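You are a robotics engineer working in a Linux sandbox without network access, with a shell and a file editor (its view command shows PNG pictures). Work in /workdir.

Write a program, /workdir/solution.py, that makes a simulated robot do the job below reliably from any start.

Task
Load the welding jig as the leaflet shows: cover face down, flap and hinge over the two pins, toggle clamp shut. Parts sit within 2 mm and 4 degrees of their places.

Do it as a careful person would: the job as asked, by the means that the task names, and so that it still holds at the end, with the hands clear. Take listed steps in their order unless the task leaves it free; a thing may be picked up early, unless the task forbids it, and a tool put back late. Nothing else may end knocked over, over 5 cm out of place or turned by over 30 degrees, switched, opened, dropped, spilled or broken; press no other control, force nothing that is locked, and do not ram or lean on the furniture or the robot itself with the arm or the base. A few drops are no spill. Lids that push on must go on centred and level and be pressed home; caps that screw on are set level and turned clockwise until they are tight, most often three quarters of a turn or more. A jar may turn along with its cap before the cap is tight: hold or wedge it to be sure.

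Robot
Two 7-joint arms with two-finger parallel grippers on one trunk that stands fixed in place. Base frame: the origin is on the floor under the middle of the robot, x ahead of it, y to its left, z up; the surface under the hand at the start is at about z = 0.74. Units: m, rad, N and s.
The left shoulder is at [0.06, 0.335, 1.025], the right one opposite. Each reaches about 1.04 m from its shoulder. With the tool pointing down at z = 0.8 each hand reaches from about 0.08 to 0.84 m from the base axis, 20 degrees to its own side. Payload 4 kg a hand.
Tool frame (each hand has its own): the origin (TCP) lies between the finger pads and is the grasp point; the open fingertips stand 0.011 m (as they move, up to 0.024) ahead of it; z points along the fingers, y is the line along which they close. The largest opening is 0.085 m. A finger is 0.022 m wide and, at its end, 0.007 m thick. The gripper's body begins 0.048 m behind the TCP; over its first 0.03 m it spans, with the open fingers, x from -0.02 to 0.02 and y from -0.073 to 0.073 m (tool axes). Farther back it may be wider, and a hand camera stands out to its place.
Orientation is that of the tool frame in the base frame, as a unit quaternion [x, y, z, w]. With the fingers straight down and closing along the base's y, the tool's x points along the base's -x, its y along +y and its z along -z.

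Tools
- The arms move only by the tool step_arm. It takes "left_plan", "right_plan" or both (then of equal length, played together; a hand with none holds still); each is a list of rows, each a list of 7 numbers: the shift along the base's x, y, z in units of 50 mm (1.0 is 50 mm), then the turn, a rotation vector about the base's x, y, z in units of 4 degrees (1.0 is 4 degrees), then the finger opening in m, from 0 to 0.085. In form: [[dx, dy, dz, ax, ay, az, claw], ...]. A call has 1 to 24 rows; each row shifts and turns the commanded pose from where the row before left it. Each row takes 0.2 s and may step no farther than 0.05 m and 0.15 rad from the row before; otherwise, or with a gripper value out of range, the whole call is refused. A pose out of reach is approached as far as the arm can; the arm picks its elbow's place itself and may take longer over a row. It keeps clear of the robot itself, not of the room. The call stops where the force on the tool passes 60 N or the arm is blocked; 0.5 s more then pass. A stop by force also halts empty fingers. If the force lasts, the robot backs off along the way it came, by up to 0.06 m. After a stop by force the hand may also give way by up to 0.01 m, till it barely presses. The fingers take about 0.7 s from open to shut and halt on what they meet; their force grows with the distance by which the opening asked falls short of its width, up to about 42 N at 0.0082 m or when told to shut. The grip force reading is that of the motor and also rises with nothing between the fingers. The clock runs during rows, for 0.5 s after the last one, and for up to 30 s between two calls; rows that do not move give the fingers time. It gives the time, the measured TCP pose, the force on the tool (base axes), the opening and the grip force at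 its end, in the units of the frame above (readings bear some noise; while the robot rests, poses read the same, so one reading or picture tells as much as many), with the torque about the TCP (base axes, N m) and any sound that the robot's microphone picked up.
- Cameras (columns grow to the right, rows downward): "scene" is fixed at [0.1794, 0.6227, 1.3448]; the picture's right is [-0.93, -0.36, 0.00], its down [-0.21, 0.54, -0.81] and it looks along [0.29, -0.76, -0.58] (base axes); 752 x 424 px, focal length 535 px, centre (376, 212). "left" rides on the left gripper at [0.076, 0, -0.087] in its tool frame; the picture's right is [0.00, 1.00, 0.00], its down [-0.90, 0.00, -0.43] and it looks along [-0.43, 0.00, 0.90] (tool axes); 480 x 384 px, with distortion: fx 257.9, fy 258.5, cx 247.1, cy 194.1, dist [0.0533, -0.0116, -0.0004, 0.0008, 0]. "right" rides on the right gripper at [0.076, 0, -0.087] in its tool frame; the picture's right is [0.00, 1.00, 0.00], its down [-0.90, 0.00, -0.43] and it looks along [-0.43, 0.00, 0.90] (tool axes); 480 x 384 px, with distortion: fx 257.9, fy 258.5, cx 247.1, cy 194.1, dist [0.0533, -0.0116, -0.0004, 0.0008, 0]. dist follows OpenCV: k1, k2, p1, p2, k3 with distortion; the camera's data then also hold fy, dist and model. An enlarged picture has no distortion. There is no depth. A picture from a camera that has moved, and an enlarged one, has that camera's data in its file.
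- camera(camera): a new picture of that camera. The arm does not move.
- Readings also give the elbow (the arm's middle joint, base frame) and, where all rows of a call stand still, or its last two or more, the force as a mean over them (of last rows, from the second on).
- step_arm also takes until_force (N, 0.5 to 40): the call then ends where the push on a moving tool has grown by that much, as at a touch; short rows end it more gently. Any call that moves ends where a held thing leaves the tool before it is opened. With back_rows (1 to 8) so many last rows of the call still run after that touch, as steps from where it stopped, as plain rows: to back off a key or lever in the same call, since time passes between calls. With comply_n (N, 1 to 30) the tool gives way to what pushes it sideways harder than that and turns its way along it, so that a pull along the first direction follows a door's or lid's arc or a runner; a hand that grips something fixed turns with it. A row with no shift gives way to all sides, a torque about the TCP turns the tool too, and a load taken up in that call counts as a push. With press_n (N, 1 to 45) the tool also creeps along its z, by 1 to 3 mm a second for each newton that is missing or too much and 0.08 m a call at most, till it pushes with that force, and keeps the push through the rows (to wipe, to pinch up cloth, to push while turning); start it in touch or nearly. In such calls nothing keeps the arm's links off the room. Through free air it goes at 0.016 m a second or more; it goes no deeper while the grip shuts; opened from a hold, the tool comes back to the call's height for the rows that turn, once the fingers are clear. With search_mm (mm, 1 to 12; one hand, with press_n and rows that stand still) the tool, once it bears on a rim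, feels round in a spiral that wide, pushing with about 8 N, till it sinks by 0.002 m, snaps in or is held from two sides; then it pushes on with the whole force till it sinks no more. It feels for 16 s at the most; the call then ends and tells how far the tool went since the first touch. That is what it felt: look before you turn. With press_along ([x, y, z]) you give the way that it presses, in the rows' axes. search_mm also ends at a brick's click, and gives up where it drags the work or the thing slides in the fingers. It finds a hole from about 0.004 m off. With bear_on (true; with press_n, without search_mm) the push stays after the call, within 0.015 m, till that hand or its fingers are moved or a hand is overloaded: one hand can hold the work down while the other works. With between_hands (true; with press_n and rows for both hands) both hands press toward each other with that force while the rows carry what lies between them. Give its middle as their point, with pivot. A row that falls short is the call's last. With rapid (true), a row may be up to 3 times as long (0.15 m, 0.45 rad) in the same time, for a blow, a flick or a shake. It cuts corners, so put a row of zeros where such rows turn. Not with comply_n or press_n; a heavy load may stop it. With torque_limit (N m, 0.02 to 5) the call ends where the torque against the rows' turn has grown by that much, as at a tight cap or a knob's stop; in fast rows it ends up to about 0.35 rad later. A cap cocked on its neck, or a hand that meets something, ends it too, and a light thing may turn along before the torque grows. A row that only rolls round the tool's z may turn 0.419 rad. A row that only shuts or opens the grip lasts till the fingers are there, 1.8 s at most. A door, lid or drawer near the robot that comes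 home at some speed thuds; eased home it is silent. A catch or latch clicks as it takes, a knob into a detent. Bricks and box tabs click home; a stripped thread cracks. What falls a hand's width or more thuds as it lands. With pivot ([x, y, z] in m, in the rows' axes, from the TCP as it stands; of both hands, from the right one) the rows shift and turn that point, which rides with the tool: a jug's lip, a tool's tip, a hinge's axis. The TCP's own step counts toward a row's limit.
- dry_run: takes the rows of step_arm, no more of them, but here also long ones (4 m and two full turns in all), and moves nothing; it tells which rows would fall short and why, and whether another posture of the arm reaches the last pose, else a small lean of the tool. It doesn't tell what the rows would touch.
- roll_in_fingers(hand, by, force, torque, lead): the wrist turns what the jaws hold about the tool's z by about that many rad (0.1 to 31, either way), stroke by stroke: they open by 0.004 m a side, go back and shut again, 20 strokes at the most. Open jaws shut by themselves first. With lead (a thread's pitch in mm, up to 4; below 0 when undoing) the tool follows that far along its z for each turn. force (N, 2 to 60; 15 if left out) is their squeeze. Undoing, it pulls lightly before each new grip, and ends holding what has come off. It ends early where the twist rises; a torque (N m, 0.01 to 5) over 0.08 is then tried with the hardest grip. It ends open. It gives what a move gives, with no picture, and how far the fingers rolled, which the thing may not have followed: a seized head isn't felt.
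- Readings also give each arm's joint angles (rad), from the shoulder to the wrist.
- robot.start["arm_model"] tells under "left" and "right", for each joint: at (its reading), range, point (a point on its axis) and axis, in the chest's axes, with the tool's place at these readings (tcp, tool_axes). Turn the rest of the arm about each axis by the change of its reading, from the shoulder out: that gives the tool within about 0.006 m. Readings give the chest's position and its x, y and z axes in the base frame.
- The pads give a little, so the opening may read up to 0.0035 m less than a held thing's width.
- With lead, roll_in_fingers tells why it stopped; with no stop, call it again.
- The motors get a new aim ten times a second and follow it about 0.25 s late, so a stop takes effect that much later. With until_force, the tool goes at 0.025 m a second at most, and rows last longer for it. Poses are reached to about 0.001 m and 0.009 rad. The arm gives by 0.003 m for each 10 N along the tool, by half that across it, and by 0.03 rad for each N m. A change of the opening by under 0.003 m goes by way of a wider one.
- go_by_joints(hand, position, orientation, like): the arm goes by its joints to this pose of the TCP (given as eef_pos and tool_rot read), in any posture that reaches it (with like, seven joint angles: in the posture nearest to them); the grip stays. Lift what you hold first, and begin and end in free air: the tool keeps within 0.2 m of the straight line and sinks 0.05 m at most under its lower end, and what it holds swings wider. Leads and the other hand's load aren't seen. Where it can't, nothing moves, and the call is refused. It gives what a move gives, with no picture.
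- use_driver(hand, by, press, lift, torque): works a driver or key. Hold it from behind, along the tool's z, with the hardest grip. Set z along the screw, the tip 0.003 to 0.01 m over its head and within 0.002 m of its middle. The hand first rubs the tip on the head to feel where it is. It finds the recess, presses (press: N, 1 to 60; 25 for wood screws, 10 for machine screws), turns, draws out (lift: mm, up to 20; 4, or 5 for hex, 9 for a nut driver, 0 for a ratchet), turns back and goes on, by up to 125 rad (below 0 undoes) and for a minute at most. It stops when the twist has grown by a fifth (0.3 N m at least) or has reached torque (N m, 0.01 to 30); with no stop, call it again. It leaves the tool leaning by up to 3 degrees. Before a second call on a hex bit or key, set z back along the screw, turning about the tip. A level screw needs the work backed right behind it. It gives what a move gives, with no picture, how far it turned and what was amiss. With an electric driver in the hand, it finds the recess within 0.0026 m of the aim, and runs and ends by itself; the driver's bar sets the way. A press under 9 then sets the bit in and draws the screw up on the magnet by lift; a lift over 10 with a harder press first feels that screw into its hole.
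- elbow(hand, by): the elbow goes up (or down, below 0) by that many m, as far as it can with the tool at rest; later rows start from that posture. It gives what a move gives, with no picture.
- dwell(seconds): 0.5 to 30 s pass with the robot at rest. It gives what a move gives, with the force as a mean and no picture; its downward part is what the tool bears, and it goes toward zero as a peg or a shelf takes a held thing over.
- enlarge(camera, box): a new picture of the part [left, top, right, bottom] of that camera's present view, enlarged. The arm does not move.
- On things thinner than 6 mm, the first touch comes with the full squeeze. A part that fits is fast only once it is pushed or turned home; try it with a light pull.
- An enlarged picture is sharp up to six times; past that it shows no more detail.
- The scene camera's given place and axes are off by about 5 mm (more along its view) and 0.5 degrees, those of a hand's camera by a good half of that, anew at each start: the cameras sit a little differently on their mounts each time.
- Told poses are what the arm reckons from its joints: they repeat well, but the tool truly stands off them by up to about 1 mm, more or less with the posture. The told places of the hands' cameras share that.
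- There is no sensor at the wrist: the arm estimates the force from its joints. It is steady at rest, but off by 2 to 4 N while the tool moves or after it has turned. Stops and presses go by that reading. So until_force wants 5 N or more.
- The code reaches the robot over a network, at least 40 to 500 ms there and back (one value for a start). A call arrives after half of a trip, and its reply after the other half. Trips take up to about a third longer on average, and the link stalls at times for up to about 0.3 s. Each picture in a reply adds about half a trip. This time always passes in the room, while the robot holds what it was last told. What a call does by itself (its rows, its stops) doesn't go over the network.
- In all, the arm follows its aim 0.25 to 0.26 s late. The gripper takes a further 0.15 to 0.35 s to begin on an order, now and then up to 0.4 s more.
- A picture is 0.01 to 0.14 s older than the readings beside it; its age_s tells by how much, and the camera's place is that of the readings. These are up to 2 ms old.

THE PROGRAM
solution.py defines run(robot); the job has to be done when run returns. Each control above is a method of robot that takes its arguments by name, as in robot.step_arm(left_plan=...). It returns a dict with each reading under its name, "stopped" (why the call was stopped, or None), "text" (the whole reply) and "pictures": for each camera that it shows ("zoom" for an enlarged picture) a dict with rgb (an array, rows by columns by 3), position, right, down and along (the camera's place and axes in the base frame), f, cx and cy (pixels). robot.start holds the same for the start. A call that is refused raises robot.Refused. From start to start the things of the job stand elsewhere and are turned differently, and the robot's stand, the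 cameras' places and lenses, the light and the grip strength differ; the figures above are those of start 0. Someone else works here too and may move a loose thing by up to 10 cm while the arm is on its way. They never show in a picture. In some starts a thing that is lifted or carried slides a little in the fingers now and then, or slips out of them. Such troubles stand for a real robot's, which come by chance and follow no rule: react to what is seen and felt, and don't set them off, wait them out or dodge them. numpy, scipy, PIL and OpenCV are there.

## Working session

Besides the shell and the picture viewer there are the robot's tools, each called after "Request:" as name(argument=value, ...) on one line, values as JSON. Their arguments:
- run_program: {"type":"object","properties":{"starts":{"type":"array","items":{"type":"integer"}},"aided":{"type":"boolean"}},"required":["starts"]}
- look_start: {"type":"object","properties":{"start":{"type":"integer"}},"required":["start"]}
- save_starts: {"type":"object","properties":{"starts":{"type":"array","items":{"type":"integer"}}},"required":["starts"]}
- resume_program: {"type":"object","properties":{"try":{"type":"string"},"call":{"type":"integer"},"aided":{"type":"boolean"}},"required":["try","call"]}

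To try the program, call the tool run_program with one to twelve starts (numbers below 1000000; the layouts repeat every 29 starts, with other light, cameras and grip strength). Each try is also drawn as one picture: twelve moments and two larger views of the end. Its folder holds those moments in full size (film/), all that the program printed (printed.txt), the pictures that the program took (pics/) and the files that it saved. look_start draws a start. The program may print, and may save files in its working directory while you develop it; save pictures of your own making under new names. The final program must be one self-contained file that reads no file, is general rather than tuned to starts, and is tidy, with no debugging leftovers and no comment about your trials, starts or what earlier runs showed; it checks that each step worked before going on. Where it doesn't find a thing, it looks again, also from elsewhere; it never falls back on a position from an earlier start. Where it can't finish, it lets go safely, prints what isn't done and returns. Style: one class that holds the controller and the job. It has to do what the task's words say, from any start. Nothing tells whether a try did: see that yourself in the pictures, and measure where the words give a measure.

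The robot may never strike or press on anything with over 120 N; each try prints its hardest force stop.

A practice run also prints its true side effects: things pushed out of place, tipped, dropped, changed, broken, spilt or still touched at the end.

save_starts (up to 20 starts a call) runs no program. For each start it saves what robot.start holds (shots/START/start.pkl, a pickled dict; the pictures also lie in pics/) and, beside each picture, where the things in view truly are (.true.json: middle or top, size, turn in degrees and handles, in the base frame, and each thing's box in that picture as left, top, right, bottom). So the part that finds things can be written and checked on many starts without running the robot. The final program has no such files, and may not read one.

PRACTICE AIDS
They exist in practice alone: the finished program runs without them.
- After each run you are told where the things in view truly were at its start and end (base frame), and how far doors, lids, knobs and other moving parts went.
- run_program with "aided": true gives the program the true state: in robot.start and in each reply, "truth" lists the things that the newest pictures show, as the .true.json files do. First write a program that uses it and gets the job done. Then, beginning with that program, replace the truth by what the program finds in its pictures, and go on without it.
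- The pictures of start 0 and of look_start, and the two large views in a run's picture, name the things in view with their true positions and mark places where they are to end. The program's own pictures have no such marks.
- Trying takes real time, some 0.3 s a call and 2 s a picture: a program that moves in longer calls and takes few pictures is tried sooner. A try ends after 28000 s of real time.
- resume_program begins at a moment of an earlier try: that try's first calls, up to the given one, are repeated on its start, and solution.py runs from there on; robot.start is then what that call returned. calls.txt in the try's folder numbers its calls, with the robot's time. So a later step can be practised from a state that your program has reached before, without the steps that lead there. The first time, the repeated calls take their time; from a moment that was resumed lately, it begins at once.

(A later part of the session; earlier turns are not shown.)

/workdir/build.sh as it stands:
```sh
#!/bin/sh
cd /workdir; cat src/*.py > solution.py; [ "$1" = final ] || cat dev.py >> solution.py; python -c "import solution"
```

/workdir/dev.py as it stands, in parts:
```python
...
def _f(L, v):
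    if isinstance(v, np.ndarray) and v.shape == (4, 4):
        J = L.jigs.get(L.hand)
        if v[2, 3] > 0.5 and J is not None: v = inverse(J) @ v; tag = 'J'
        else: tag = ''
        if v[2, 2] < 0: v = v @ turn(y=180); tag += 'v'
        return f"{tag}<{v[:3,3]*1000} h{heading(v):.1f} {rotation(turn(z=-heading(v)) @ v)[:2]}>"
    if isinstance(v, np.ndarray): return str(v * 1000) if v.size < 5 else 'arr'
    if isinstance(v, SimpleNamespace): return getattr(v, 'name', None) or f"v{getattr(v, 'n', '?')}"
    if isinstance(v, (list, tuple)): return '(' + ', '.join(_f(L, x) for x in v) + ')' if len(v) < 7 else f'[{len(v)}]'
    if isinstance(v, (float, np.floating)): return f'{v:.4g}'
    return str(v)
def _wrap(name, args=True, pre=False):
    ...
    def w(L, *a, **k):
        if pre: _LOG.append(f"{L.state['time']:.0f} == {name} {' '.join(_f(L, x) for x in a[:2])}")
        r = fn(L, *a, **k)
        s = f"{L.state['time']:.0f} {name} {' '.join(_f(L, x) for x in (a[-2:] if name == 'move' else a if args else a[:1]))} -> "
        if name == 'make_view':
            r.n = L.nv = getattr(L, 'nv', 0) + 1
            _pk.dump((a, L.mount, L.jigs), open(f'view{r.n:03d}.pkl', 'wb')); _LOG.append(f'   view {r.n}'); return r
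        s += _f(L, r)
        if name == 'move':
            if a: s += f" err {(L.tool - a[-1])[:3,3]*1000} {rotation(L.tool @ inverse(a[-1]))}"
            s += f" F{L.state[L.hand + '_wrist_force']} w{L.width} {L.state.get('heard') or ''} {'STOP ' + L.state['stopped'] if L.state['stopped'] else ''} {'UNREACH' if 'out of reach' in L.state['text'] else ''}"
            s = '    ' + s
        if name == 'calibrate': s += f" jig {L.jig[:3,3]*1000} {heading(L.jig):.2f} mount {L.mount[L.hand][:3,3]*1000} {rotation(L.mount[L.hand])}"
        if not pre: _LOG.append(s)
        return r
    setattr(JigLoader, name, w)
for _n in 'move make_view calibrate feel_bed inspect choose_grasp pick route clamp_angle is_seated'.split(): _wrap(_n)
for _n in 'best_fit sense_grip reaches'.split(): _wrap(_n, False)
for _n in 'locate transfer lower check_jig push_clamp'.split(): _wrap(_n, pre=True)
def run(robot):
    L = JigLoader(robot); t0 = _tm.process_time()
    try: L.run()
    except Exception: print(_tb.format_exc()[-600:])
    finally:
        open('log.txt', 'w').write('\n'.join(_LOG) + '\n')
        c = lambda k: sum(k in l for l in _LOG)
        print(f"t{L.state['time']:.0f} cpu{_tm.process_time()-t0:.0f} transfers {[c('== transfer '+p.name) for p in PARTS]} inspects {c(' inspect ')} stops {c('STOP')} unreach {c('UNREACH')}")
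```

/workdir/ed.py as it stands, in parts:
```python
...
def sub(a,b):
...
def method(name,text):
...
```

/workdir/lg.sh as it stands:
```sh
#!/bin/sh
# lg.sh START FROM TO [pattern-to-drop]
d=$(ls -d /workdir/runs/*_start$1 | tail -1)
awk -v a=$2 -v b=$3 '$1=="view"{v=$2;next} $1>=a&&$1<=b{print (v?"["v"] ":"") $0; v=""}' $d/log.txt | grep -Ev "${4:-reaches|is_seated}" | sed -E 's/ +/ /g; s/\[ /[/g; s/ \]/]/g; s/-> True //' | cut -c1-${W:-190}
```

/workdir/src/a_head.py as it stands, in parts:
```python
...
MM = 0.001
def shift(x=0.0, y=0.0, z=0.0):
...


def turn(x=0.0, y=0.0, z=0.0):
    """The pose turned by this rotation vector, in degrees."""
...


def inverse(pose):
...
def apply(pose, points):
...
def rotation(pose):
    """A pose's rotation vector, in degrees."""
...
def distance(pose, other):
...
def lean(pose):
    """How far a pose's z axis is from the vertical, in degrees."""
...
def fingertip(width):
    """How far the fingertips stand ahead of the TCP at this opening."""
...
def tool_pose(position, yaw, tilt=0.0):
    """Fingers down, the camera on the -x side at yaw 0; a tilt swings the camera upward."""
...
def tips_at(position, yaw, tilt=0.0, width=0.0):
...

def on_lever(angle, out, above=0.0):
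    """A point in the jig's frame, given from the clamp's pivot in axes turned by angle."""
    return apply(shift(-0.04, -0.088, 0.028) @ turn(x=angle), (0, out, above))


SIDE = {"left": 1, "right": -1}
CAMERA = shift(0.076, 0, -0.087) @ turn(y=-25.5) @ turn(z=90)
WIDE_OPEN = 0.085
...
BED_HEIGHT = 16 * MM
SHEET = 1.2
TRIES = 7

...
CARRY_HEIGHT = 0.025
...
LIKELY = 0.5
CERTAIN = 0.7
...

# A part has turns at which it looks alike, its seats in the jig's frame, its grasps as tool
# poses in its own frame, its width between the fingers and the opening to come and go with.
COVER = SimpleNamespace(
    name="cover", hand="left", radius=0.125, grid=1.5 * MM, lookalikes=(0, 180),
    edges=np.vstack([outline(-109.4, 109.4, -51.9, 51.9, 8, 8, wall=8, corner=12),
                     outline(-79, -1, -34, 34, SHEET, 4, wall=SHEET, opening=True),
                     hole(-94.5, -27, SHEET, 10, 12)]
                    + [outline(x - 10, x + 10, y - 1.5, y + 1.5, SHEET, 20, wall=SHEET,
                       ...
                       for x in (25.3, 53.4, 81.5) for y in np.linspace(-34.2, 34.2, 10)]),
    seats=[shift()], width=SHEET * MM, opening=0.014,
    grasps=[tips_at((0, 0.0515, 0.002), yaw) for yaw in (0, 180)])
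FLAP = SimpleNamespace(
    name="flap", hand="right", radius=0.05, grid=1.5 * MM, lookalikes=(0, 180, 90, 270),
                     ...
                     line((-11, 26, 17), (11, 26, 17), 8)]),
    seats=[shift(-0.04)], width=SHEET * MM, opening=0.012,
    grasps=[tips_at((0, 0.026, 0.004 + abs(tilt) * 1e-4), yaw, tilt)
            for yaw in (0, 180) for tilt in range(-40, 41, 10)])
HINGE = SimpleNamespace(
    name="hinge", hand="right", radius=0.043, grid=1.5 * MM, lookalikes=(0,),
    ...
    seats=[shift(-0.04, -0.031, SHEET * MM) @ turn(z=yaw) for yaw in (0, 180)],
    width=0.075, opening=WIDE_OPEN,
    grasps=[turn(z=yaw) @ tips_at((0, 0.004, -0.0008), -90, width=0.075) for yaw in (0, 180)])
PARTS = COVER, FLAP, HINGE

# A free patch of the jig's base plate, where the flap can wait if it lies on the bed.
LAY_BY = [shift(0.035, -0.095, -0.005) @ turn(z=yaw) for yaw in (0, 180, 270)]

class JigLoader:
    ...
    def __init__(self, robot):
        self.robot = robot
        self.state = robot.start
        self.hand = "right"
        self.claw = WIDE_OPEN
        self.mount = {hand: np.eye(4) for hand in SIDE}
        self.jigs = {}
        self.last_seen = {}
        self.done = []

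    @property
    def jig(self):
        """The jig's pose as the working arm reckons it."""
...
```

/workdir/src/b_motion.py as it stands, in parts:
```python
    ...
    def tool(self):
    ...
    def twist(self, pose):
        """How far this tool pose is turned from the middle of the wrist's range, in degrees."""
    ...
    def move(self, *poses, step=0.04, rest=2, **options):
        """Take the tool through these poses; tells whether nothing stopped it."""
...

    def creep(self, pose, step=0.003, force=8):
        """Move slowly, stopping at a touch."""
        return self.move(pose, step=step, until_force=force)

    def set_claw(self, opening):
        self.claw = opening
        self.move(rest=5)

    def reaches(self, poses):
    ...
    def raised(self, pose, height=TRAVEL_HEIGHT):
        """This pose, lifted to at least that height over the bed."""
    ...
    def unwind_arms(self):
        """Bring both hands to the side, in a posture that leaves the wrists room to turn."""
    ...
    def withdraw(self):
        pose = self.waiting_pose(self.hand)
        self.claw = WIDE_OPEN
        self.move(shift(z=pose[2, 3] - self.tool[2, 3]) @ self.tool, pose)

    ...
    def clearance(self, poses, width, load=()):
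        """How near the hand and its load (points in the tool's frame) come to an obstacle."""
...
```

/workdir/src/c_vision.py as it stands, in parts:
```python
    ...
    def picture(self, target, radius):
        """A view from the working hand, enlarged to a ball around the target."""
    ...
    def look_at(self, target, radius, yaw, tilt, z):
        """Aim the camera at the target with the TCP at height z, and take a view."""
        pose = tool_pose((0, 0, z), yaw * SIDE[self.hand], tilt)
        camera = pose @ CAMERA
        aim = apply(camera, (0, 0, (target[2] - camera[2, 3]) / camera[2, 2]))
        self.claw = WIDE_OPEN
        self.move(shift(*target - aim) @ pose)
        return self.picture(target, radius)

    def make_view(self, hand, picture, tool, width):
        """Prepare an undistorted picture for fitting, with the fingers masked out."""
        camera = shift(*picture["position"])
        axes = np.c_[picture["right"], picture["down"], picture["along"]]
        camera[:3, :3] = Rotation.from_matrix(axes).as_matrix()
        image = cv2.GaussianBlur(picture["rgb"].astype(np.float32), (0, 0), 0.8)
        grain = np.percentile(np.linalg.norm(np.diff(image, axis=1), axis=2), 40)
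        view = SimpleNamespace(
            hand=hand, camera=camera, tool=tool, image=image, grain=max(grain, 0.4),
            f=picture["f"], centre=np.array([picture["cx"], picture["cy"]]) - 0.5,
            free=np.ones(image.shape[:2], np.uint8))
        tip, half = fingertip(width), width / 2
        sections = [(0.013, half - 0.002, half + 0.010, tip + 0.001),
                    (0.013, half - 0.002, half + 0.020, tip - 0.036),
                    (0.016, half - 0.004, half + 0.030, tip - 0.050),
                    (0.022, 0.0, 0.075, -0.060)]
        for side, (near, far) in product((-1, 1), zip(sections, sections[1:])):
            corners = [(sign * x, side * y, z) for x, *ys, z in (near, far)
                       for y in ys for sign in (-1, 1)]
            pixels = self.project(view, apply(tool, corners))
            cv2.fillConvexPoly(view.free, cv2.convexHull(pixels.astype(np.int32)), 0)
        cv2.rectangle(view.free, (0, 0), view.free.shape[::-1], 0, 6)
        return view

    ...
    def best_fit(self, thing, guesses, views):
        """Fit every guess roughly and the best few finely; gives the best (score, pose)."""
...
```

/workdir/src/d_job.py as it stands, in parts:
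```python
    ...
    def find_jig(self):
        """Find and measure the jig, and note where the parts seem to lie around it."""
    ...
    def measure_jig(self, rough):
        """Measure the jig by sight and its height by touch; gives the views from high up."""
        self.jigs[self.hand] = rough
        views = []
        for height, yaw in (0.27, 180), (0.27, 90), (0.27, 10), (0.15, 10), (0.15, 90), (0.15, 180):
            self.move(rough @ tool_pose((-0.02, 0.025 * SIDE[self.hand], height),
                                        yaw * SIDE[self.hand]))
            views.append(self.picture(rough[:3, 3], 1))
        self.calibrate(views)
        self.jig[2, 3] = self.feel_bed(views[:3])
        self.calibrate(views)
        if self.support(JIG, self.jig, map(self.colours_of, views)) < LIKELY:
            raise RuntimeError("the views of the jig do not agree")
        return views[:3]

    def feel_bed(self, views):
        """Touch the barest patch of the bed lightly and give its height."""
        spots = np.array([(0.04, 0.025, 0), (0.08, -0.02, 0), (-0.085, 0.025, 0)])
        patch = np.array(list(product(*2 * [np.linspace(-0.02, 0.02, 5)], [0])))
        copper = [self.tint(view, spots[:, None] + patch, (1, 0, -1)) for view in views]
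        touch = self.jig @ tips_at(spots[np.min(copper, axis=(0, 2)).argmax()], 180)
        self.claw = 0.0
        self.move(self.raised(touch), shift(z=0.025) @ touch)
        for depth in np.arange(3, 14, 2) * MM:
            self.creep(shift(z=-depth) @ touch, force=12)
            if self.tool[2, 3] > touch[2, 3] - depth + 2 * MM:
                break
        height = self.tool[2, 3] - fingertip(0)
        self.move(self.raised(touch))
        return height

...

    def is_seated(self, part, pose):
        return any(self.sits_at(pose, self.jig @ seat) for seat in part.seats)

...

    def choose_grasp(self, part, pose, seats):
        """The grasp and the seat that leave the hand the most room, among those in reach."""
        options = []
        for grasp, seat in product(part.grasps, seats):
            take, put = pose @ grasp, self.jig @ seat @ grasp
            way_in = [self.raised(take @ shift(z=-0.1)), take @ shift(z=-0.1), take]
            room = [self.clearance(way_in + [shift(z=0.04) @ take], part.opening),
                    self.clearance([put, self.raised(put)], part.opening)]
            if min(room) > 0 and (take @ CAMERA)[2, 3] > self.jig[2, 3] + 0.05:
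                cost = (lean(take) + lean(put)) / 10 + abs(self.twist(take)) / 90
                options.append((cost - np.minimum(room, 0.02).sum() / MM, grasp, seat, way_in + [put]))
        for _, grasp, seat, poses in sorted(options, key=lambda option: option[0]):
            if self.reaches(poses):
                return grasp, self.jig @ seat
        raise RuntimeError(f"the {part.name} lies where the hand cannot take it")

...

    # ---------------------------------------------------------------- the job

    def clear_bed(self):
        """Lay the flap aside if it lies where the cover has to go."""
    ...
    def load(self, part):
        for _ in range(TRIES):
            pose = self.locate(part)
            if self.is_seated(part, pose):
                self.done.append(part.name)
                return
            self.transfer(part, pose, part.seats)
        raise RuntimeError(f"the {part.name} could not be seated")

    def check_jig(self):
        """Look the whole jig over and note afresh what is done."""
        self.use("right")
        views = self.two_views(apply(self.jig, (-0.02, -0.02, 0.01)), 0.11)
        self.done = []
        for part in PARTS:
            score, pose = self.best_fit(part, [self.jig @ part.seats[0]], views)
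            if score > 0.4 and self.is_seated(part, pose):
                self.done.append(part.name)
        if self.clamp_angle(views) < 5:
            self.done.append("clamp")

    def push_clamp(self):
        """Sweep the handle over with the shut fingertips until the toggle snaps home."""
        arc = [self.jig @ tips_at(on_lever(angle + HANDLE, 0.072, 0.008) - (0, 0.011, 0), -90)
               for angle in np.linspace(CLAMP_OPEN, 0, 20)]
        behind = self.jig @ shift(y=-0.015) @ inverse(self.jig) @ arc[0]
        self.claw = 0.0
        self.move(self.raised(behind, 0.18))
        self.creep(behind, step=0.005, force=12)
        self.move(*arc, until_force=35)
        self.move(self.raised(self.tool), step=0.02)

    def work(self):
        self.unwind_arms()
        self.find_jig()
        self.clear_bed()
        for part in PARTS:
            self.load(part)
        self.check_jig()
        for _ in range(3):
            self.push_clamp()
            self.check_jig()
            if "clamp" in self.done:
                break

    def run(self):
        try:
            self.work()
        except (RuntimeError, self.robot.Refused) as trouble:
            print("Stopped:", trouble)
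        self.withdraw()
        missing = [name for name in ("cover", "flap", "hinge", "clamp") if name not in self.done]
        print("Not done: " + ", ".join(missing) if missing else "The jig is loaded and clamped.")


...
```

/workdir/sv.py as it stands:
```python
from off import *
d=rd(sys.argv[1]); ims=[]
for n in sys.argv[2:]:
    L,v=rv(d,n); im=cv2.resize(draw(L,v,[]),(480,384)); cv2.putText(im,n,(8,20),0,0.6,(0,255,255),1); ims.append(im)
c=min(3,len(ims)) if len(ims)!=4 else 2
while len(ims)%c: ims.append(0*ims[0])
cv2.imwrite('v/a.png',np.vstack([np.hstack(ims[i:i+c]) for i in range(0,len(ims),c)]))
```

```bash
cd /workdir && python sv.py 4 36 37 74 75 76 88; grep -n '' runs/014_start4/calls.txt | sed -n '1,3p'; ls runs/014_start4 | grep -v view
```

```text
1:1 3.2 s go_by_joints
2:2 6.0 s go_by_joints
3:3 9.5 s step_arm
calls.txt
film
film.png
log.txt
pics
printed.txt
solution.py
```

View /workdir/v/a.png

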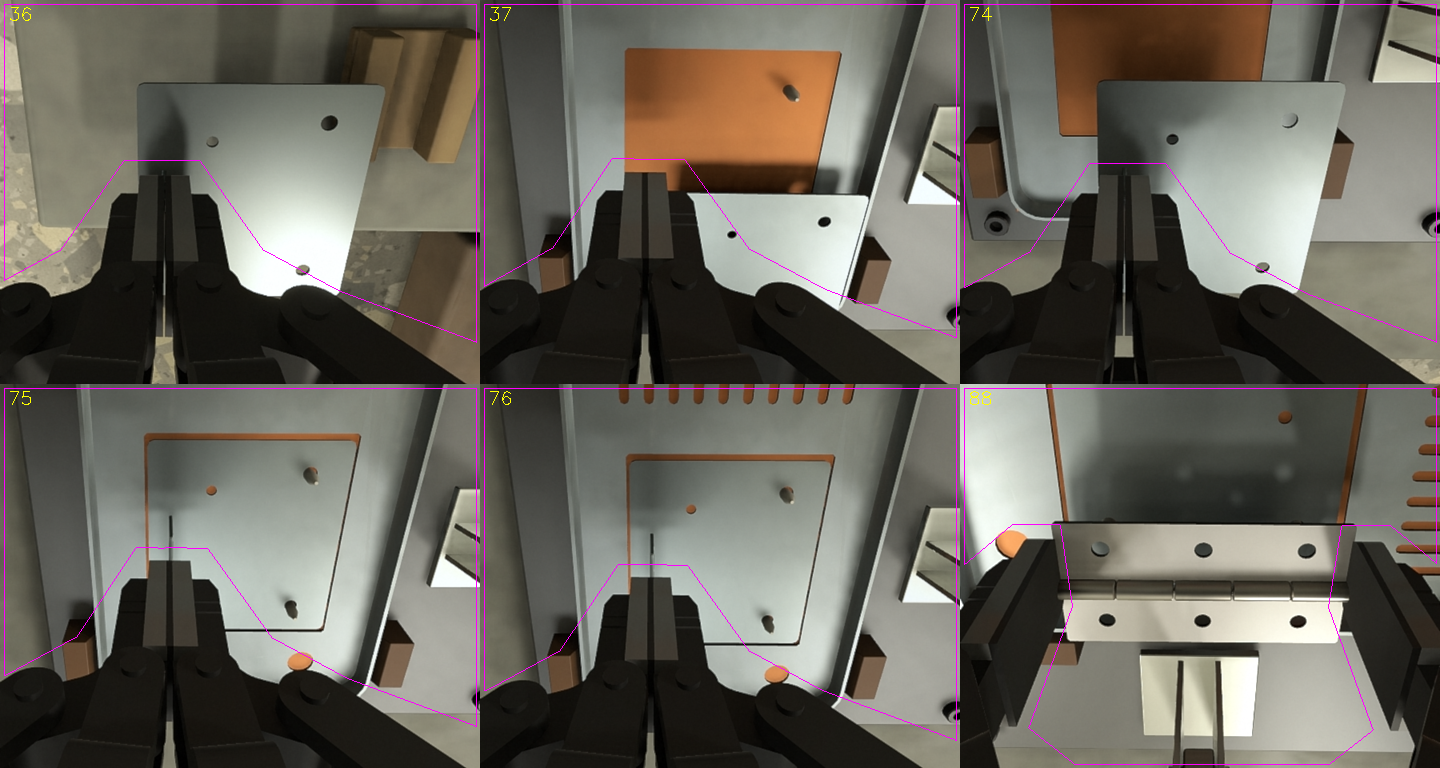

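```bash
cd /workdir && python - <<'E'
from ed import *
sub('''        sections = [(0.013, half - 0.002, half + 0.010, tip + 0.001),
                    (0.013, half - 0.002, half + 0.020, tip - 0.036),
                    (0.016, half - 0.004, half + 0.030, tip - 0.050),
                    (0.022, 0.0, 0.075, -0.060)]''','''        sections = [(0.012, half - 0.001, half + 0.009, tip + 0.001),
                    (0.012, half - 0.001, half + 0.015, tip - 0.018),
                    (0.012, half - 0.001, half + 0.017, tip - 0.042),
                    (0.014, half - 0.004, half + 0.033, tip - 0.046),
                    (0.020, 0.0, 0.075, -0.060)]''')
sub('''def on_lever(''','''def grasp_by(pose, width, opening, leeway):
    """A way to hold a part: the tool's pose in the part's frame, the part's width between the
    fingers, their opening to come and go with, and how far short of that pose they may stop."""
    return SimpleNamespace(pose=pose, width=width, opening=opening, leeway=leeway)


def on_lever(''')
sub('''# A part has turns at which it looks alike, its seats in the jig's frame, its grasps as tool
# poses in its own frame, its width between the fingers and the opening to come and go with.
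''','''# A part also has its usual hand, the turns at which it looks alike, its seats in the jig's
# frame and its grasps: the cover's rim, the flap's tab, the hinge's ends or its knuckle.
''')
sub('''    seats=[shift()], width=SHEET * MM, opening=0.014,
    grasps=[tips_at((0, 0.0515, 0.002), yaw) for yaw in (0, 180)])''','''    seats=[shift()],
    grasps=[grasp_by(tips_at((0, 0.0515, 0.002), yaw), SHEET * MM, 0.014, 0.003)
            for yaw in (0, 180)])''')
sub('''    seats=[shift(-0.04)], width=SHEET * MM, opening=0.012,
    grasps=[tips_at((0, 0.026, 0.004 + abs(tilt) * 1e-4), yaw, tilt)
''','''    seats=[shift(-0.04)],
    grasps=[grasp_by(tips_at((0, 0.026, 0.004 + abs(tilt) * 1e-4), yaw, tilt),
                     SHEET * MM, 0.01, 0.008)
''')
sub('''    width=0.075, opening=WIDE_OPEN,
    grasps=[turn(z=yaw) @ tips_at((0, 0.004, -0.0008), -90, width=0.075) for yaw in (0, 180)])''','''    grasps=[grasp_by(turn(z=yaw) @ tips_at((0, 0.004, -MM), -90, width=0.075),
                     0.075, WIDE_OPEN, 0.004) for yaw in (0, 180)]
    + [grasp_by(tips_at((0, 0, SHEET * MM), yaw), 0.005, 0.014, 0.003) for yaw in (0, 180)])''')
sub('''# A free patch of the jig's base plate, where the flap can wait if it lies on the bed.
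LAY_BY = [shift(0.035, -0.095, -0.005) @ turn(z=yaw) for yaw in (0, 180, 270)]''','''# A free patch of the jig's base plate, where a small part can wait or be taken afresh.
LAY_BY = [shift(0.06, -0.1, -0.005) @ turn(z=yaw) for yaw in (0, 180)]''')
sub('''        self.last_seen = {}
''','''        self.last_seen = {}
        self.missed = []
        self.grasp = None
        self.grip = None
''')
sub('''    def creep(''','''    def travel(self, *poses, **options):
        """A move that has to arrive; the late news of a lost load is no reason to give up."""
        while not self.move(*poses, **options):
            if "left the tool" not in self.state["stopped"]:
                raise RuntimeError(f"the {self.hand} arm was blocked")

    def creep(''')
sub("        self.move(rest=5)","        self.travel(rest=5)")
sub("        self.move(shift(z=pose[2, 3] - self.tool[2, 3]) @ self.tool, pose)","        self.travel(shift(z=pose[2, 3] - self.tool[2, 3]) @ self.tool, pose)")
sub("self.move(shift(*target - aim) @ pose)","self.travel(shift(*target - aim) @ pose)")
sub('''            self.move(rough @ tool_pose((-0.02, 0.025 * SIDE[self.hand], height),
                                        yaw''','''            self.travel(rough @ tool_pose((-0.02, 0.025 * SIDE[self.hand], height),
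                                          yaw''')
sub("self.move(self.raised(touch), shift","self.travel(self.raised(touch), shift")
sub("self.move(self.raised(touch))","self.travel(self.raised(touch))")
sub("self.move(self.raised(behind, 0.18))","self.travel(self.raised(behind, 0.18))")
sub("self.move(self.raised(self.tool), step=0.02)","self.travel(self.raised(self.tool), step=0.02)")
method('route','''
    def route(self, load, end):
        """The shortest way to carry a load low around the clamp, or else the way over it."""
        start = self.tool
        need = min(0.016, *(self.clearance([pose], self.width, load) for pose in (start, end)))
        spots = [apply(self.jig, (x, y, 0))
                 for x in (-0.15, -0.11, 0.03, 0.06) for y in (-0.21, -0.1, -0.02, 0.04)]
        routes = [[start, *(shift(*(spot - pose[:3, 3])[:2]) @ pose
                            for spot, pose in zip(stops, [start] * early + [end] * count)), end]
                  for count in range(3) for stops in permutations(spots, count)
                  for early in range(count + 1)]
        routes.sort(key=lambda route: sum(distance(a, b) for a, b in pairwise(route)))
        for route in routes:
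            if self.clearance(route, self.width, load) > need - MM:
                return route[1:]
        return [self.raised(start), self.raised(end), end]
''')
s=open('src/d_job.py').read()
i=s.index('    def choose_grasp'); j=s.index('    # ---------------------------------------------------------------- the job')
s=s[:i]+'''    def way_in(self, pose):
        """Down from the travel height, the last stretch along the fingers."""
        back = pose @ shift(z=-0.1)
        return [self.raised(back), back, pose]

    def choose_grasp(self, part, pose, seats):
        """The grasp and the seat that leave the hand the most room, among those in reach."""
        options = []
        for grasp, seat in product(part.grasps, seats + LAY_BY * (part is not COVER)):
            take, put = pose @ grasp.pose, self.jig @ seat @ grasp.pose
            room = [self.clearance(self.way_in(take) + [shift(z=0.04) @ take], grasp.opening),
                    self.clearance(self.way_in(put), grasp.opening)]
            if min(room) > 0 and (take @ CAMERA)[2, 3] > self.jig[2, 3] + 0.05:
                cost = ((lean(take) + lean(put)) / 10 + abs(self.twist(take)) / 90
                        - np.minimum(room, 0.02).sum() / MM
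                        + 30 * sum(grasp is missed for missed in self.missed)
                        + 40 * all(seat is not wanted for wanted in seats))
                options.append((cost, grasp, seat, self.way_in(take) + [put]))
        for _, grasp, seat, poses in sorted(options, key=lambda option: option[0]):
            if self.reaches(poses):
                return grasp, self.jig @ seat
        raise RuntimeError(f"the {part.name} lies where the hand cannot take it")

    def holding(self):
        if self.grasp is None or self.claw > self.grasp.width:
            return False
        return self.width > 0.4 * self.grasp.width and abs(self.width - self.grasp.width) < 0.004

    def pick(self, part, pose):
        """Close the fingers on the part, if it still lies at that pose."""
        take = pose @ self.grasp.pose
        self.claw = self.grasp.opening
        self.travel(*self.way_in(take)[:2])
        self.creep(take @ shift(z=-0.03), step=0.005, force=12)
        view = self.picture(pose[:3, 3], part.radius + 0.015)
        score, seen = self.best_fit(part, [pose], [view])
        if score < 0.6 or distance(seen, pose) > 0.005:
            return False
        self.creep(take)
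        if distance(self.tool, take) < self.grasp.leeway:
            self.grip = inverse(self.tool) @ pose
            self.set_claw(max(self.grasp.width - 0.015, 0.0))
        self.missed.append(self.grasp)
        return self.holding()

    def sense_grip(self, part):
        """See how the part sits in the fingers now; tells whether it is still held."""
        held = self.tool @ self.grip
        self.last_seen[part.name] = held[:3, 3]
        if not self.holding():
            return False
        view = self.picture(held[:3, 3], part.radius + 0.01)
        score, pose = self.best_fit(part, [held], [view])
        if score < 0.85:
            pads = self.tool @ shift(z=fingertip(self.width) - 0.004)
            slips = product((0, -0.006, 0.006), (0, 0.003), range(-14, 15, 7), range(0, 10, 2))
            guesses = [pads @ shift(x, 0, z) @ turn(y=tilt) @ turn(x=sag * self.grip[0, 0])
                       @ inverse(pads) @ held for x, z, tilt, sag in slips]
            score, pose = self.best_fit(part, guesses, [view])
        if score < CERTAIN:
            return False
        self.grip = inverse(self.tool) @ pose
        return True

    def over(self, seat, height):
        """The tool pose that holds the part this high over the seat."""
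        return shift(z=height) @ seat @ inverse(self.grip)

    def can_seat(self, part, seat):
        """Whether the part is still held in a way that lets the hand put it into this seat."""
        return (self.sense_grip(part) and lean(self.over(seat, 0)) < 45
                and self.clearance([self.over(seat, 0)], self.width) > -2 * MM)

    def carry(self, part, seat):
        """Lift the part a little and take it over its seat."""
        lowest = apply(self.tool @ self.grip, part.edges[:, :3])[:, 2].min()
        level = self.jig[2, 3] + CARRY_HEIGHT
        self.move(shift(z=max(level - lowest, 0.015)) @ self.tool, step=0.01)
        if not self.sense_grip(part):
            return False
        self.missed = []
        route = self.route(apply(self.grip, part.edges[::2, :3]), self.over(seat, level - seat[2, 3]))
        arrived = self.move(*route, step=0.015)
        return self.can_seat(part, seat) and arrived

    def lower(self, part, seat):
        """Line the held part up just over the pins and stops, and lower it into its seat."""
        height = self.jig[2, 3] + 0.014 - seat[2, 3]
        for x, y in (0, 0), (0, 0), (0, 1), (0, -1), (1, 0), (-1, 0):
            aim = seat @ shift(x * MM, y * MM)
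            for _ in range(4):
                self.move(self.over(aim, height), step=0.005)
                if not self.can_seat(part, seat):
                    return False
                if self.sits_at(self.tool @ self.grip, shift(z=height) @ aim, 0.4 * MM, 1):
                    break
            self.creep(self.over(aim, -0.5 * MM), step=0.002)
            if not self.sense_grip(part) or self.sits_at(self.tool @ self.grip, seat):
                return True
            self.move(shift(z=height) @ self.tool, step=0.005)
        return False

    def set_down(self):
        """Lower whatever is still between the fingers until it rests on something."""
        if self.holding():
            drop = self.tool[2, 3] - fingertip(self.width) - self.jig[2, 3] + BED_HEIGHT
            self.creep(shift(z=-drop) @ self.tool)

    def let_go(self):
        """Open the fingers and back straight out."""
        self.set_claw(self.grasp.opening)
        self.grasp = None
        top, back, _ = self.way_in(self.tool)
        self.travel(self.tool @ shift(z=-0.02), step=0.007, rest=0)
        self.travel(back, top, rest=0)

    def transfer(self, part, pose, seats):
        """One try at moving a part to one of these seats."""
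        self.grasp, seat = self.choose_grasp(part, pose, seats)
        if not (self.pick(part, pose) and self.carry(part, seat) and self.lower(part, seat)):
            self.set_down()
        self.let_go()

'''+s[j:]
open('src/d_job.py','w').write(s)
method('sits_at','''
    def sits_at(pose, seat, offset=1.6 * MM, angle=2.5):
        error = inverse(seat) @ pose
        return (np.linalg.norm(error[:2, 3]) < offset and abs(error[2, 3]) < 2 * MM
                and np.linalg.norm(rotation(error)) < angle)
''')
method('is_seated','')
sub("            if self.is_seated(part, pose):\n                self.done.append(part.name)\n                return","            if any(self.sits_at(pose, self.jig @ seat) for seat in part.seats):\n                self.done.append(part.name)\n                return")
sub('''            score, pose = self.best_fit(part, [self.jig @ part.seats[0]], views)
            if score > 0.4 and self.is_seated(part, pose):''','''            seat = self.jig @ part.seats[0]
            score, pose = self.best_fit(part, [seat], views)
            if score > LIKELY and self.sits_at(pose, seat, 2 * MM, 4):''')
method('work','''
    def work(self):
        self.unwind_arms()
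        self.find_jig()
        self.clear_bed()
        for _ in range(5):
            missing = [part for part in PARTS if part.name not in self.done]
            for part in missing:
                self.load(part)
            if not missing:
                self.push_clamp()
            self.check_jig()
            if "clamp" in self.done:
                break
''')
sub('''            print("Stopped:", trouble)
''','''            print("Stopped:", trouble)
            if self.grasp:
                self.set_down()
                self.let_go()
''')
sub("TRIES = 7","TRIES = 10")
s=open('dev.py').read()
s=s.replace("route clamp_angle is_seated'","route clamp_angle'").replace("        if name == 'calibrate'","        if name == 'sense_grip': s += f' {_f(L, inverse(L.grip))} w{L.width}'\n        if name == 'calibrate'")
s=s.replace("""return getattr(v, 'name', None) or f"v{getattr(v, 'n', '?')}\"""","""return _f(L, v.pose) if hasattr(v, 'pose') else getattr(v, 'name', None) or f"v{getattr(v, 'n', '?')}\"""")
s=s.replace("""{'STOP ' + L.state['stopped'] if""","""{'STOP ' + L.state['stopped'][11:75].replace(' (right hand)','').replace(' (left hand)','') if""").replace("stops {c('STOP')}","stops {c('STOP')} lost {c('left the tool')}")
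s=s.replace("'locate transfer lower check_jig push_clamp'","'locate transfer lower check_jig push_clamp set_down'")
open('dev.py','w').write(s)
E
./build.sh; python sv.py 4 74 88 73 30
```

```text
(no output)
```

Request:
run_program(starts=[0,1,2,3,5,6])

```text
start 0: the program ran to its end; ended at 367 s after 231 calls; force stops 0; side effects: none; picture: runs/015_start0/film.png
truly, at the start (base frame, m): pressed cover middle [0.431, 0.165, 0.764], turned 90.0 degrees; tabbed flap middle [0.479, -0.014, 0.764], turned -167.0 degrees; flat hinge middle [0.481, -0.215, 0.759], turned -90.0 degrees; toggle clamp middle [0.391, -0.115, 0.829], turned to 95.0 degrees (shut 0.0, open 95.0); water tube middle [0.513, -0.415, 0.783], turned -90.0 degrees; copper shank middle [0.589, -0.415, 0.783], turned -90.0 degrees; leaflet middle [0.737, -0.046, 0.873], turned -86.0 degrees
truly, at the end (base frame, m): pressed cover middle [0.431, -0.01, 0.76], turned 90.0 degrees; tabbed flap middle [0.39, -0.01, 0.764], turned -90.0 degrees; flat hinge middle [0.388, -0.041, 0.765], turned 90.0 degrees; water tube middle [0.513, -0.415, 0.783], turned -90.0 degrees; electrode cap middle [0.501, -0.505, 0.752], turned -90.0 degrees; copper shank middle [0.589, -0.415, 0.783], turned -90.0 degrees; red work t-shirt middle [0.43, 0.659, 0.784], its own corners (two of the hem, then the upper outer ends) [[0.419, 0.729, 0.741], [0.423, 0.518, 0.749], [0.369, 0.606, 0.741], [0.38, 0.644, 0.741]], the middle of its top edge [0.358, 0.589, 0.741], 13% lying open; toggle clamp middle [0.391, -0.115, 0.829], turned to 95.0 degrees (shut 0.0, open 95.0)
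truly, parts that move: toggle clamp turns from 0 (shut) to 95 (open) degrees: 95 at the start, 95 to 95 on the way, 95 at the end
Stopped: the hinge lies where the hand cannot take it
Not done: hinge, clamp
t367 cpu28 transfers [1, 3, 3] inspects 10 stops 6 lost 2 unreach 0

start 1: the program ran to its end; ended at 249 s after 136 calls; force stops 0; side effects: none; picture: runs/015_start1/film.png
truly, at the start (base frame, m): pressed cover middle [0.431, 0.165, 0.764], turned 90.0 degrees; tabbed flap middle [0.376, -0.227, 0.763], turned 7.0 degrees; flat hinge middle [0.481, -0.215, 0.759], turned -90.0 degrees; water tube middle [0.513, -0.415, 0.783], turned -90.0 degrees; copper shank middle [0.589, -0.415, 0.783], turned -90.0 degrees; electrode cap middle [0.501, -0.505, 0.752], turned -90.0 degrees; toggle clamp middle [0.391, -0.115, 0.829], turned to 95.0 degrees (shut 0.0, open 95.0); leaflet middle [0.719, 0.104, 0.873], turned -73.0 degrees; leaflet middle [0.84, -0.57, 0.873], turned -90.0 degrees
truly, at the end (base frame, m): pressed cover middle [0.431, 0.165, 0.764], turned 90.0 degrees; tabbed flap middle [0.376, -0.227, 0.763], turned 7.0 degrees; flat hinge middle [0.481, -0.215, 0.759], turned -90.0 degrees; water tube middle [0.513, -0.415, 0.783], turned -90.0 degrees; electrode cap middle [0.501, -0.505, 0.752], turned -90.0 degrees; copper shank middle [0.589, -0.415, 0.783], turned -90.0 degrees; toggle clamp middle [0.391, -0.115, 0.829], turned to 95.0 degrees (shut 0.0, open 95.0)
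truly, parts that move: toggle clamp turns from 0 (shut) to 95 (open) degrees: 95 at the start, 95 to 95 on the way, 95 at the end
Stopped: the flap was not found
Not done: cover, flap, hinge, clamp
t249 cpu27 transfers [0, 0, 0] inspects 24 stops 0 lost 0 unreach 0

start 2: the program ran to its end; ended at 411 s after 276 calls; force stops 0; side effects: none; picture: runs/015_start2/film.png
truly, at the start (base frame, m): pressed cover middle [0.431, 0.165, 0.764], turned 90.0 degrees; tabbed flap middle [0.342, -0.141, 0.759], turned 125.0 degrees; flat hinge middle [0.481, -0.215, 0.759], turned -90.0 degrees; toggle clamp middle [0.391, -0.115, 0.829], turned to 95.0 degrees (shut 0.0, open 95.0); water tube middle [0.513, -0.415, 0.783], turned -90.0 degrees; copper shank middle [0.589, -0.415, 0.783], turned -90.0 degrees; leaflet middle [0.717, -0.043, 0.873], turned -91.0 degrees; electrode cap middle [0.501, -0.505, 0.752], turned -90.0 degrees
truly, at the end (base frame, m): pressed cover middle [0.431, -0.01, 0.76], turned 90.0 degrees; tabbed flap middle [0.391, -0.01, 0.764], turned -90.0 degrees; flat hinge middle [0.391, -0.041, 0.76], turned -89.0 degrees; water tube middle [0.513, -0.415, 0.783], turned -90.0 degrees; electrode cap middle [0.501, -0.505, 0.752], turned -90.0 degrees; copper shank middle [0.589, -0.415, 0.783], turned -90.0 degrees; red work t-shirt middle [0.43, 0.659, 0.784], its own corners (two of the hem, then the upper outer ends) [[0.419, 0.729, 0.741], [0.423, 0.518, 0.749], [0.369, 0.606, 0.741], [0.38, 0.644, 0.741]], the middle of its top edge [0.358, 0.589, 0.741], 13% lying open; toggle clamp middle [0.391, -0.051, 0.797], turned to 0.1 degrees (shut 0.0, open 95.0)
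truly, parts that move: toggle clamp turns from 0 (shut) to 95 (open) degrees: 95 at the start, 0.1 to 95 on the way, 0.1 at the end
The jig is loaded and clamped.
t411 cpu26 transfers [1, 2, 1] inspects 8 stops 9 lost 0 unreach 0

start 3: the program ran to its end; ended at 351 s after 187 calls; force stops 0; side effects: none; picture: runs/015_start3/film.png
truly, at the start (base frame, m): pressed cover middle [0.481, 0.115, 0.764], turned 90.0 degrees; tabbed flap middle [0.444, -0.038, 0.764], turned 178.0 degrees; flat hinge middle [0.531, -0.265, 0.759], turned -90.0 degrees; toggle clamp middle [0.441, -0.165, 0.829], turned to 95.0 degrees (shut 0.0, open 95.0); leaflet middle [0.765, 0.062, 0.873], turned -107.0 degrees; water tube middle [0.563, -0.465, 0.783], turned -90.0 degrees; copper shank middle [0.639, -0.465, 0.783], turned -90.0 degrees; electrode cap middle [0.551, -0.555, 0.752], turned -90.0 degrees
truly, at the end (base frame, m): pressed cover middle [0.482, -0.059, 0.76], turned 90.0 degrees; tabbed flap middle [0.441, -0.06, 0.764], turned -90.0 degrees; flat hinge middle [0.441, -0.091, 0.76], turned -90.0 degrees; water tube middle [0.563, -0.465, 0.783], turned -90.0 degrees; electrode cap middle [0.551, -0.555, 0.752], turned -90.0 degrees; copper shank middle [0.639, -0.465, 0.783], turned -90.0 degrees; toggle clamp middle [0.441, -0.101, 0.797], turned to 0.1 degrees (shut 0.0, open 95.0)
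truly, parts that move: toggle clamp turns from 0 (shut) to 95 (open) degrees: 95 at the start, 0.1 to 95 on the way, 0.1 at the end
The jig is loaded and clamped.
t351 cpu23 transfers [1, 2, 1] inspects 8 stops 2 lost 0 unreach 0

start 5: the program ran to its end; ended at 754 s after 369 calls; force stops 0; side effects: none; picture: runs/015_start5/film.png
truly, at the start (base frame, m): pressed cover middle [0.481, 0.165, 0.764], turned 90.0 degrees; tabbed flap middle [0.38, -0.143, 0.759], turned -98.0 degrees; flat hinge middle [0.531, -0.215, 0.759], turned -90.0 degrees; toggle clamp middle [0.441, -0.115, 0.829], turned to 95.0 degrees (shut 0.0, open 95.0); leaflet middle [0.758, -0.002, 0.873], turned -96.0 degrees; water tube middle [0.563, -0.415, 0.783], turned -90.0 degrees
truly, at the end (base frame, m): pressed cover middle [0.481, -0.01, 0.76], turned 90.0 degrees; tabbed flap middle [0.441, -0.009, 0.764], turned -90.0 degrees; flat hinge middle [0.441, -0.041, 0.76], turned -90.0 degrees; water tube middle [0.563, -0.415, 0.783], turned -90.0 degrees; electrode cap middle [0.551, -0.505, 0.752], turned -90.0 degrees; red work t-shirt middle [0.48, 0.659, 0.784], its own corners (two of the hem, then the upper outer ends) [[0.469, 0.729, 0.741], [0.473, 0.518, 0.749], [0.419, 0.606, 0.741], [0.43, 0.644, 0.741]], the middle of its top edge [0.408, 0.589, 0.741], 13% lying open; copper shank middle [0.639, -0.415, 0.783], turned -90.0 degrees
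truly, parts that move: toggle clamp turns from 0 (shut) to 95 (open) degrees: 95 at the start, 0.1 to 95 on the way, 0.1 at the end
The jig is loaded and clamped.
t754 cpu43 transfers [3, 4, 1] inspects 12 stops 16 lost 2 unreach 0

start 6: the program ran to its end; ended at 228 s after 126 calls; force stops 0; side effects: none; picture: runs/015_start6/film.png
truly, at the start (base frame, m): pressed cover middle [0.481, 0.165, 0.764], turned 90.0 degrees; tabbed flap middle [0.422, -0.184, 0.761], turned 84.0 degrees; flat hinge middle [0.531, -0.215, 0.759], turned -90.0 degrees; toggle clamp middle [0.441, -0.115, 0.829], turned to 95.0 degrees (shut 0.0, open 95.0); water tube middle [0.563, -0.415, 0.783], turned -90.0 degrees; copper shank middle [0.639, -0.415, 0.783], turned -90.0 degrees; leaflet middle [0.749, -0.017, 0.873], turned -82.0 degrees; electrode cap middle [0.551, -0.505, 0.752], turned -90.0 degrees
truly, at the end (base frame, m): pressed cover middle [0.481, 0.165, 0.764], turned 90.0 degrees; tabbed flap middle [0.422, -0.184, 0.761], turned 84.0 degrees; flat hinge middle [0.531, -0.215, 0.759], turned -90.0 degrees; water tube middle [0.563, -0.415, 0.783], turned -90.0 degrees; electrode cap middle [0.551, -0.505, 0.752], turned -90.0 degrees; red work t-shirt middle [0.48, 0.659, 0.784], its own corners (two of the hem, then the upper outer ends) [[0.469, 0.729, 0.741], [0.473, 0.518, 0.749], [0.419, 0.606, 0.741], [0.43, 0.644, 0.741]], the middle of its top edge [0.408, 0.589, 0.741], 13% lying open; copper shank middle [0.639, -0.415, 0.783], turned -90.0 degrees; toggle clamp middle [0.441, -0.115, 0.829], turned to 95.0 degrees (shut 0.0, open 95.0)
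truly, parts that move: toggle clamp turns from 0 (shut) to 95 (open) degrees: 95 at the start, 95 to 95 on the way, 95 at the end
Stopped: the flap was not found
Not done: cover, flap, hinge, clamp
t228 cpu30 transfers [0, 0, 0] inspects 22 stops 0 lost 0 unreach 0
```

```bash
cd /workdir && ./lg.sh 1 30 130 'move|best' | head -12; ./lg.sh 6 30 130 'move|best' | head -10; ./lg.sh 2 100 500 'best|inspect|reaches|route' | grep -E 'STOP|==|sense|choose|pick' | head -24
```

```text
36 feel_bed (v2, v3, v4) -> 0.7561
36 calibrate (v2, v3, v4, v5, v6, v7) -> None jig [433.4 -11.5 756.1] -0.09 mount [1.2 -4.4 -3.2] [0.1 -0.1 -0.1]
36 == locate flap
[13] 69 calibrate (v8, v9, v10, v11, v12, v13) -> None jig [432.5 -10.6 756.1] 0.09 mount [-0.8 -0.3 -1.4] [-0.1 -0.3 -0.1]
76 feel_bed (v8, v9, v10) -> 0.7558
76 calibrate (v8, v9, v10, v11, v12, v13) -> None jig [432.5 -10.6 755.8] 0.10 mount [-0.8 -0.4 -1.1] [-0.1 -0.3 -0.1]
83 inspect flap [678.3 280. 748.3] 0.025 -> (0.5254, J<[179.7 252.6 -12.4] h107.3 [1.5 0.5]>)
88 inspect flap [611.7 242.3 743.3] 0.025 -> (0.5174, J<[82.6 192.1 -11.5] h88.1 [-4.2 -16.7]>)
94 inspect flap [678.3 280. 748.3] 0.13 -> (0.6305, J<[-38.3 172.2 -4.4] h87.8 [7.5 -10.2]>)
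101 inspect flap [393.9 161.5 751.4] 0.025 -> (0.5895, J<[-42. 174.3 -0.5] h1.1 [-2. 6.5]>)
113 inspect flap [493.4 -11.6 750.1] 0.13 -> (0.515, J<[23.8 -86.2 -0.2] h178.3 [3.5 -5.]>)
119 inspect flap [457.1 -97.8 755.8] 0.025 -> (0.6161, J<[97.2 -89.3 0.5] h0.7 [5.2 -9.7]>)
34 feel_bed (v2, v3, v4) -> 0.7556
34 calibrate (v2, v3, v4, v5, v6, v7) -> None jig [481.5 -10.6 755.6] 0.06 mount [-0.2 1.2 -3.3] [0.1 -0. -0.1]
34 == locate flap
[13] 71 calibrate (v8, v9, v10, v11, v12, v13) -> None jig [482.3 -9.4 755.6] 0.25 mount [2.2 2.3 -0.6] [0.1 -0. -0.1]
78 feel_bed (v8, v9, v10) -> 0.7558
78 calibrate (v8, v9, v10, v11, v12, v13) -> None jig [482.3 -9.4 755.8] 0.25 mount [2.2 2.4 -0.8] [0.1 -0. -0.1]
83 inspect flap [432.5 163.7 743.7] 0.025 -> (0.5769, J<[-58.5 177.8 -13.5] h-89.7 [-0.8 -5.7]>)
90 inspect flap [432.5 163.7 743.7] 0.13 -> (0.5796, J<[-43.8 176.4 -12.] h-89.9 [-0.5 -17.7]>)
95 inspect flap [437.7 166.8 743.8] 0.025 -> (0.5569, J<[-58.1 177.4 -13.4] h-90.0 [-0.2 -6.]>)
106 inspect flap [381.5 -10.7 749.6] 0.13 -> (0.3982, J<[45.8 85.3 -2.1] h-1.8 [-8.6 -7.7]>)
104 pick cover J<[-0. 175.1 4.9] h-0.1 [-0.1 -0.8]> -> True
106 sense_grip cover v<[0.6 54.6 26.6] h179.8 [4.4 0.7]> w0.0015
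109 sense_grip cover v<[0.4 54.7 26.5] h179.8 [4.9 0.8]> w0.0015
109 == lower cover J<[0. 0. 0.] h-0.0 [0. 0.]>
111 sense_grip cover v<[0.9 54.8 25.7] h179.9 [5.8 0.3]> w0.0015
113 sense_grip cover v<[0.7 55. 25.9] h179.9 [5.9 0.3]> w0.0015
114 sense_grip cover v<[0.9 55.1 26.3] h179.9 [5.9 0.3]> w0.0015
116 sense_grip cover v<[0.6 55.2 25.8] h179.9 [6. 0.3]> w0.0015
119 sense_grip cover v<[0.6 55. 25.8] h-180.0 [6.1 0.2]> w0.0015
124 == locate cover
129 == locate flap
141 == transfer flap J<[-89.5 -129. -4.9] h-144.8 [-12.3 6.3]>
141 choose_grasp flap J<[-89.5 -129. -4.9] h-144.8 [-12.3 6.3]> (<[-40. 0. 0.] h-0.0 [0. 0.]>) -> (v<[4.2 26. 28.9] h180.0 [-0. -10.]>, J<[-40. 0. 0.] h-0.0 [0. 0.]>)
158 pick flap J<[-89.5 -129. -4.9] h-144.8 [-12.3 6.3]> -> True
160 sense_grip flap v<[5. 25.3 28.] h180.0 [0.7 -10.1]> w0.0013
171 sense_grip flap v<[5.9 26. 27.6] h179.9 [0.7 -9.9]> w0.0013
171 == lower flap J<[-40. 0. 0.] h-0.0 [0. 0.]>
173 sense_grip flap v<[6.1 26. 27.4] h179.8 [0.7 -10.1]> w0.0013
174 sense_grip flap v<[6.1 26.2 27.] h179.8 [0.9 -10.1]> w0.0013
176 sense_grip flap v<[6.3 25.9 27.4] h179.9 [0.7 -9.9]> w0.0013
177 sense_grip flap v<[6.5 25.8 27.7] h179.8 [0.5 -10.1]> w0.0013
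180 sense_grip flap v<[5.5 25.6 25.1] h179.7 [2. -10.8]> w0.0013
184 sense_grip flap v<[6.5 25.9 27.6] h179.9 [0.6 -10.1]> w0.0013
185 sense_grip flap v<[6.4 26. 27.8] h179.9 [0.5 -9.9]> w0.0013
```

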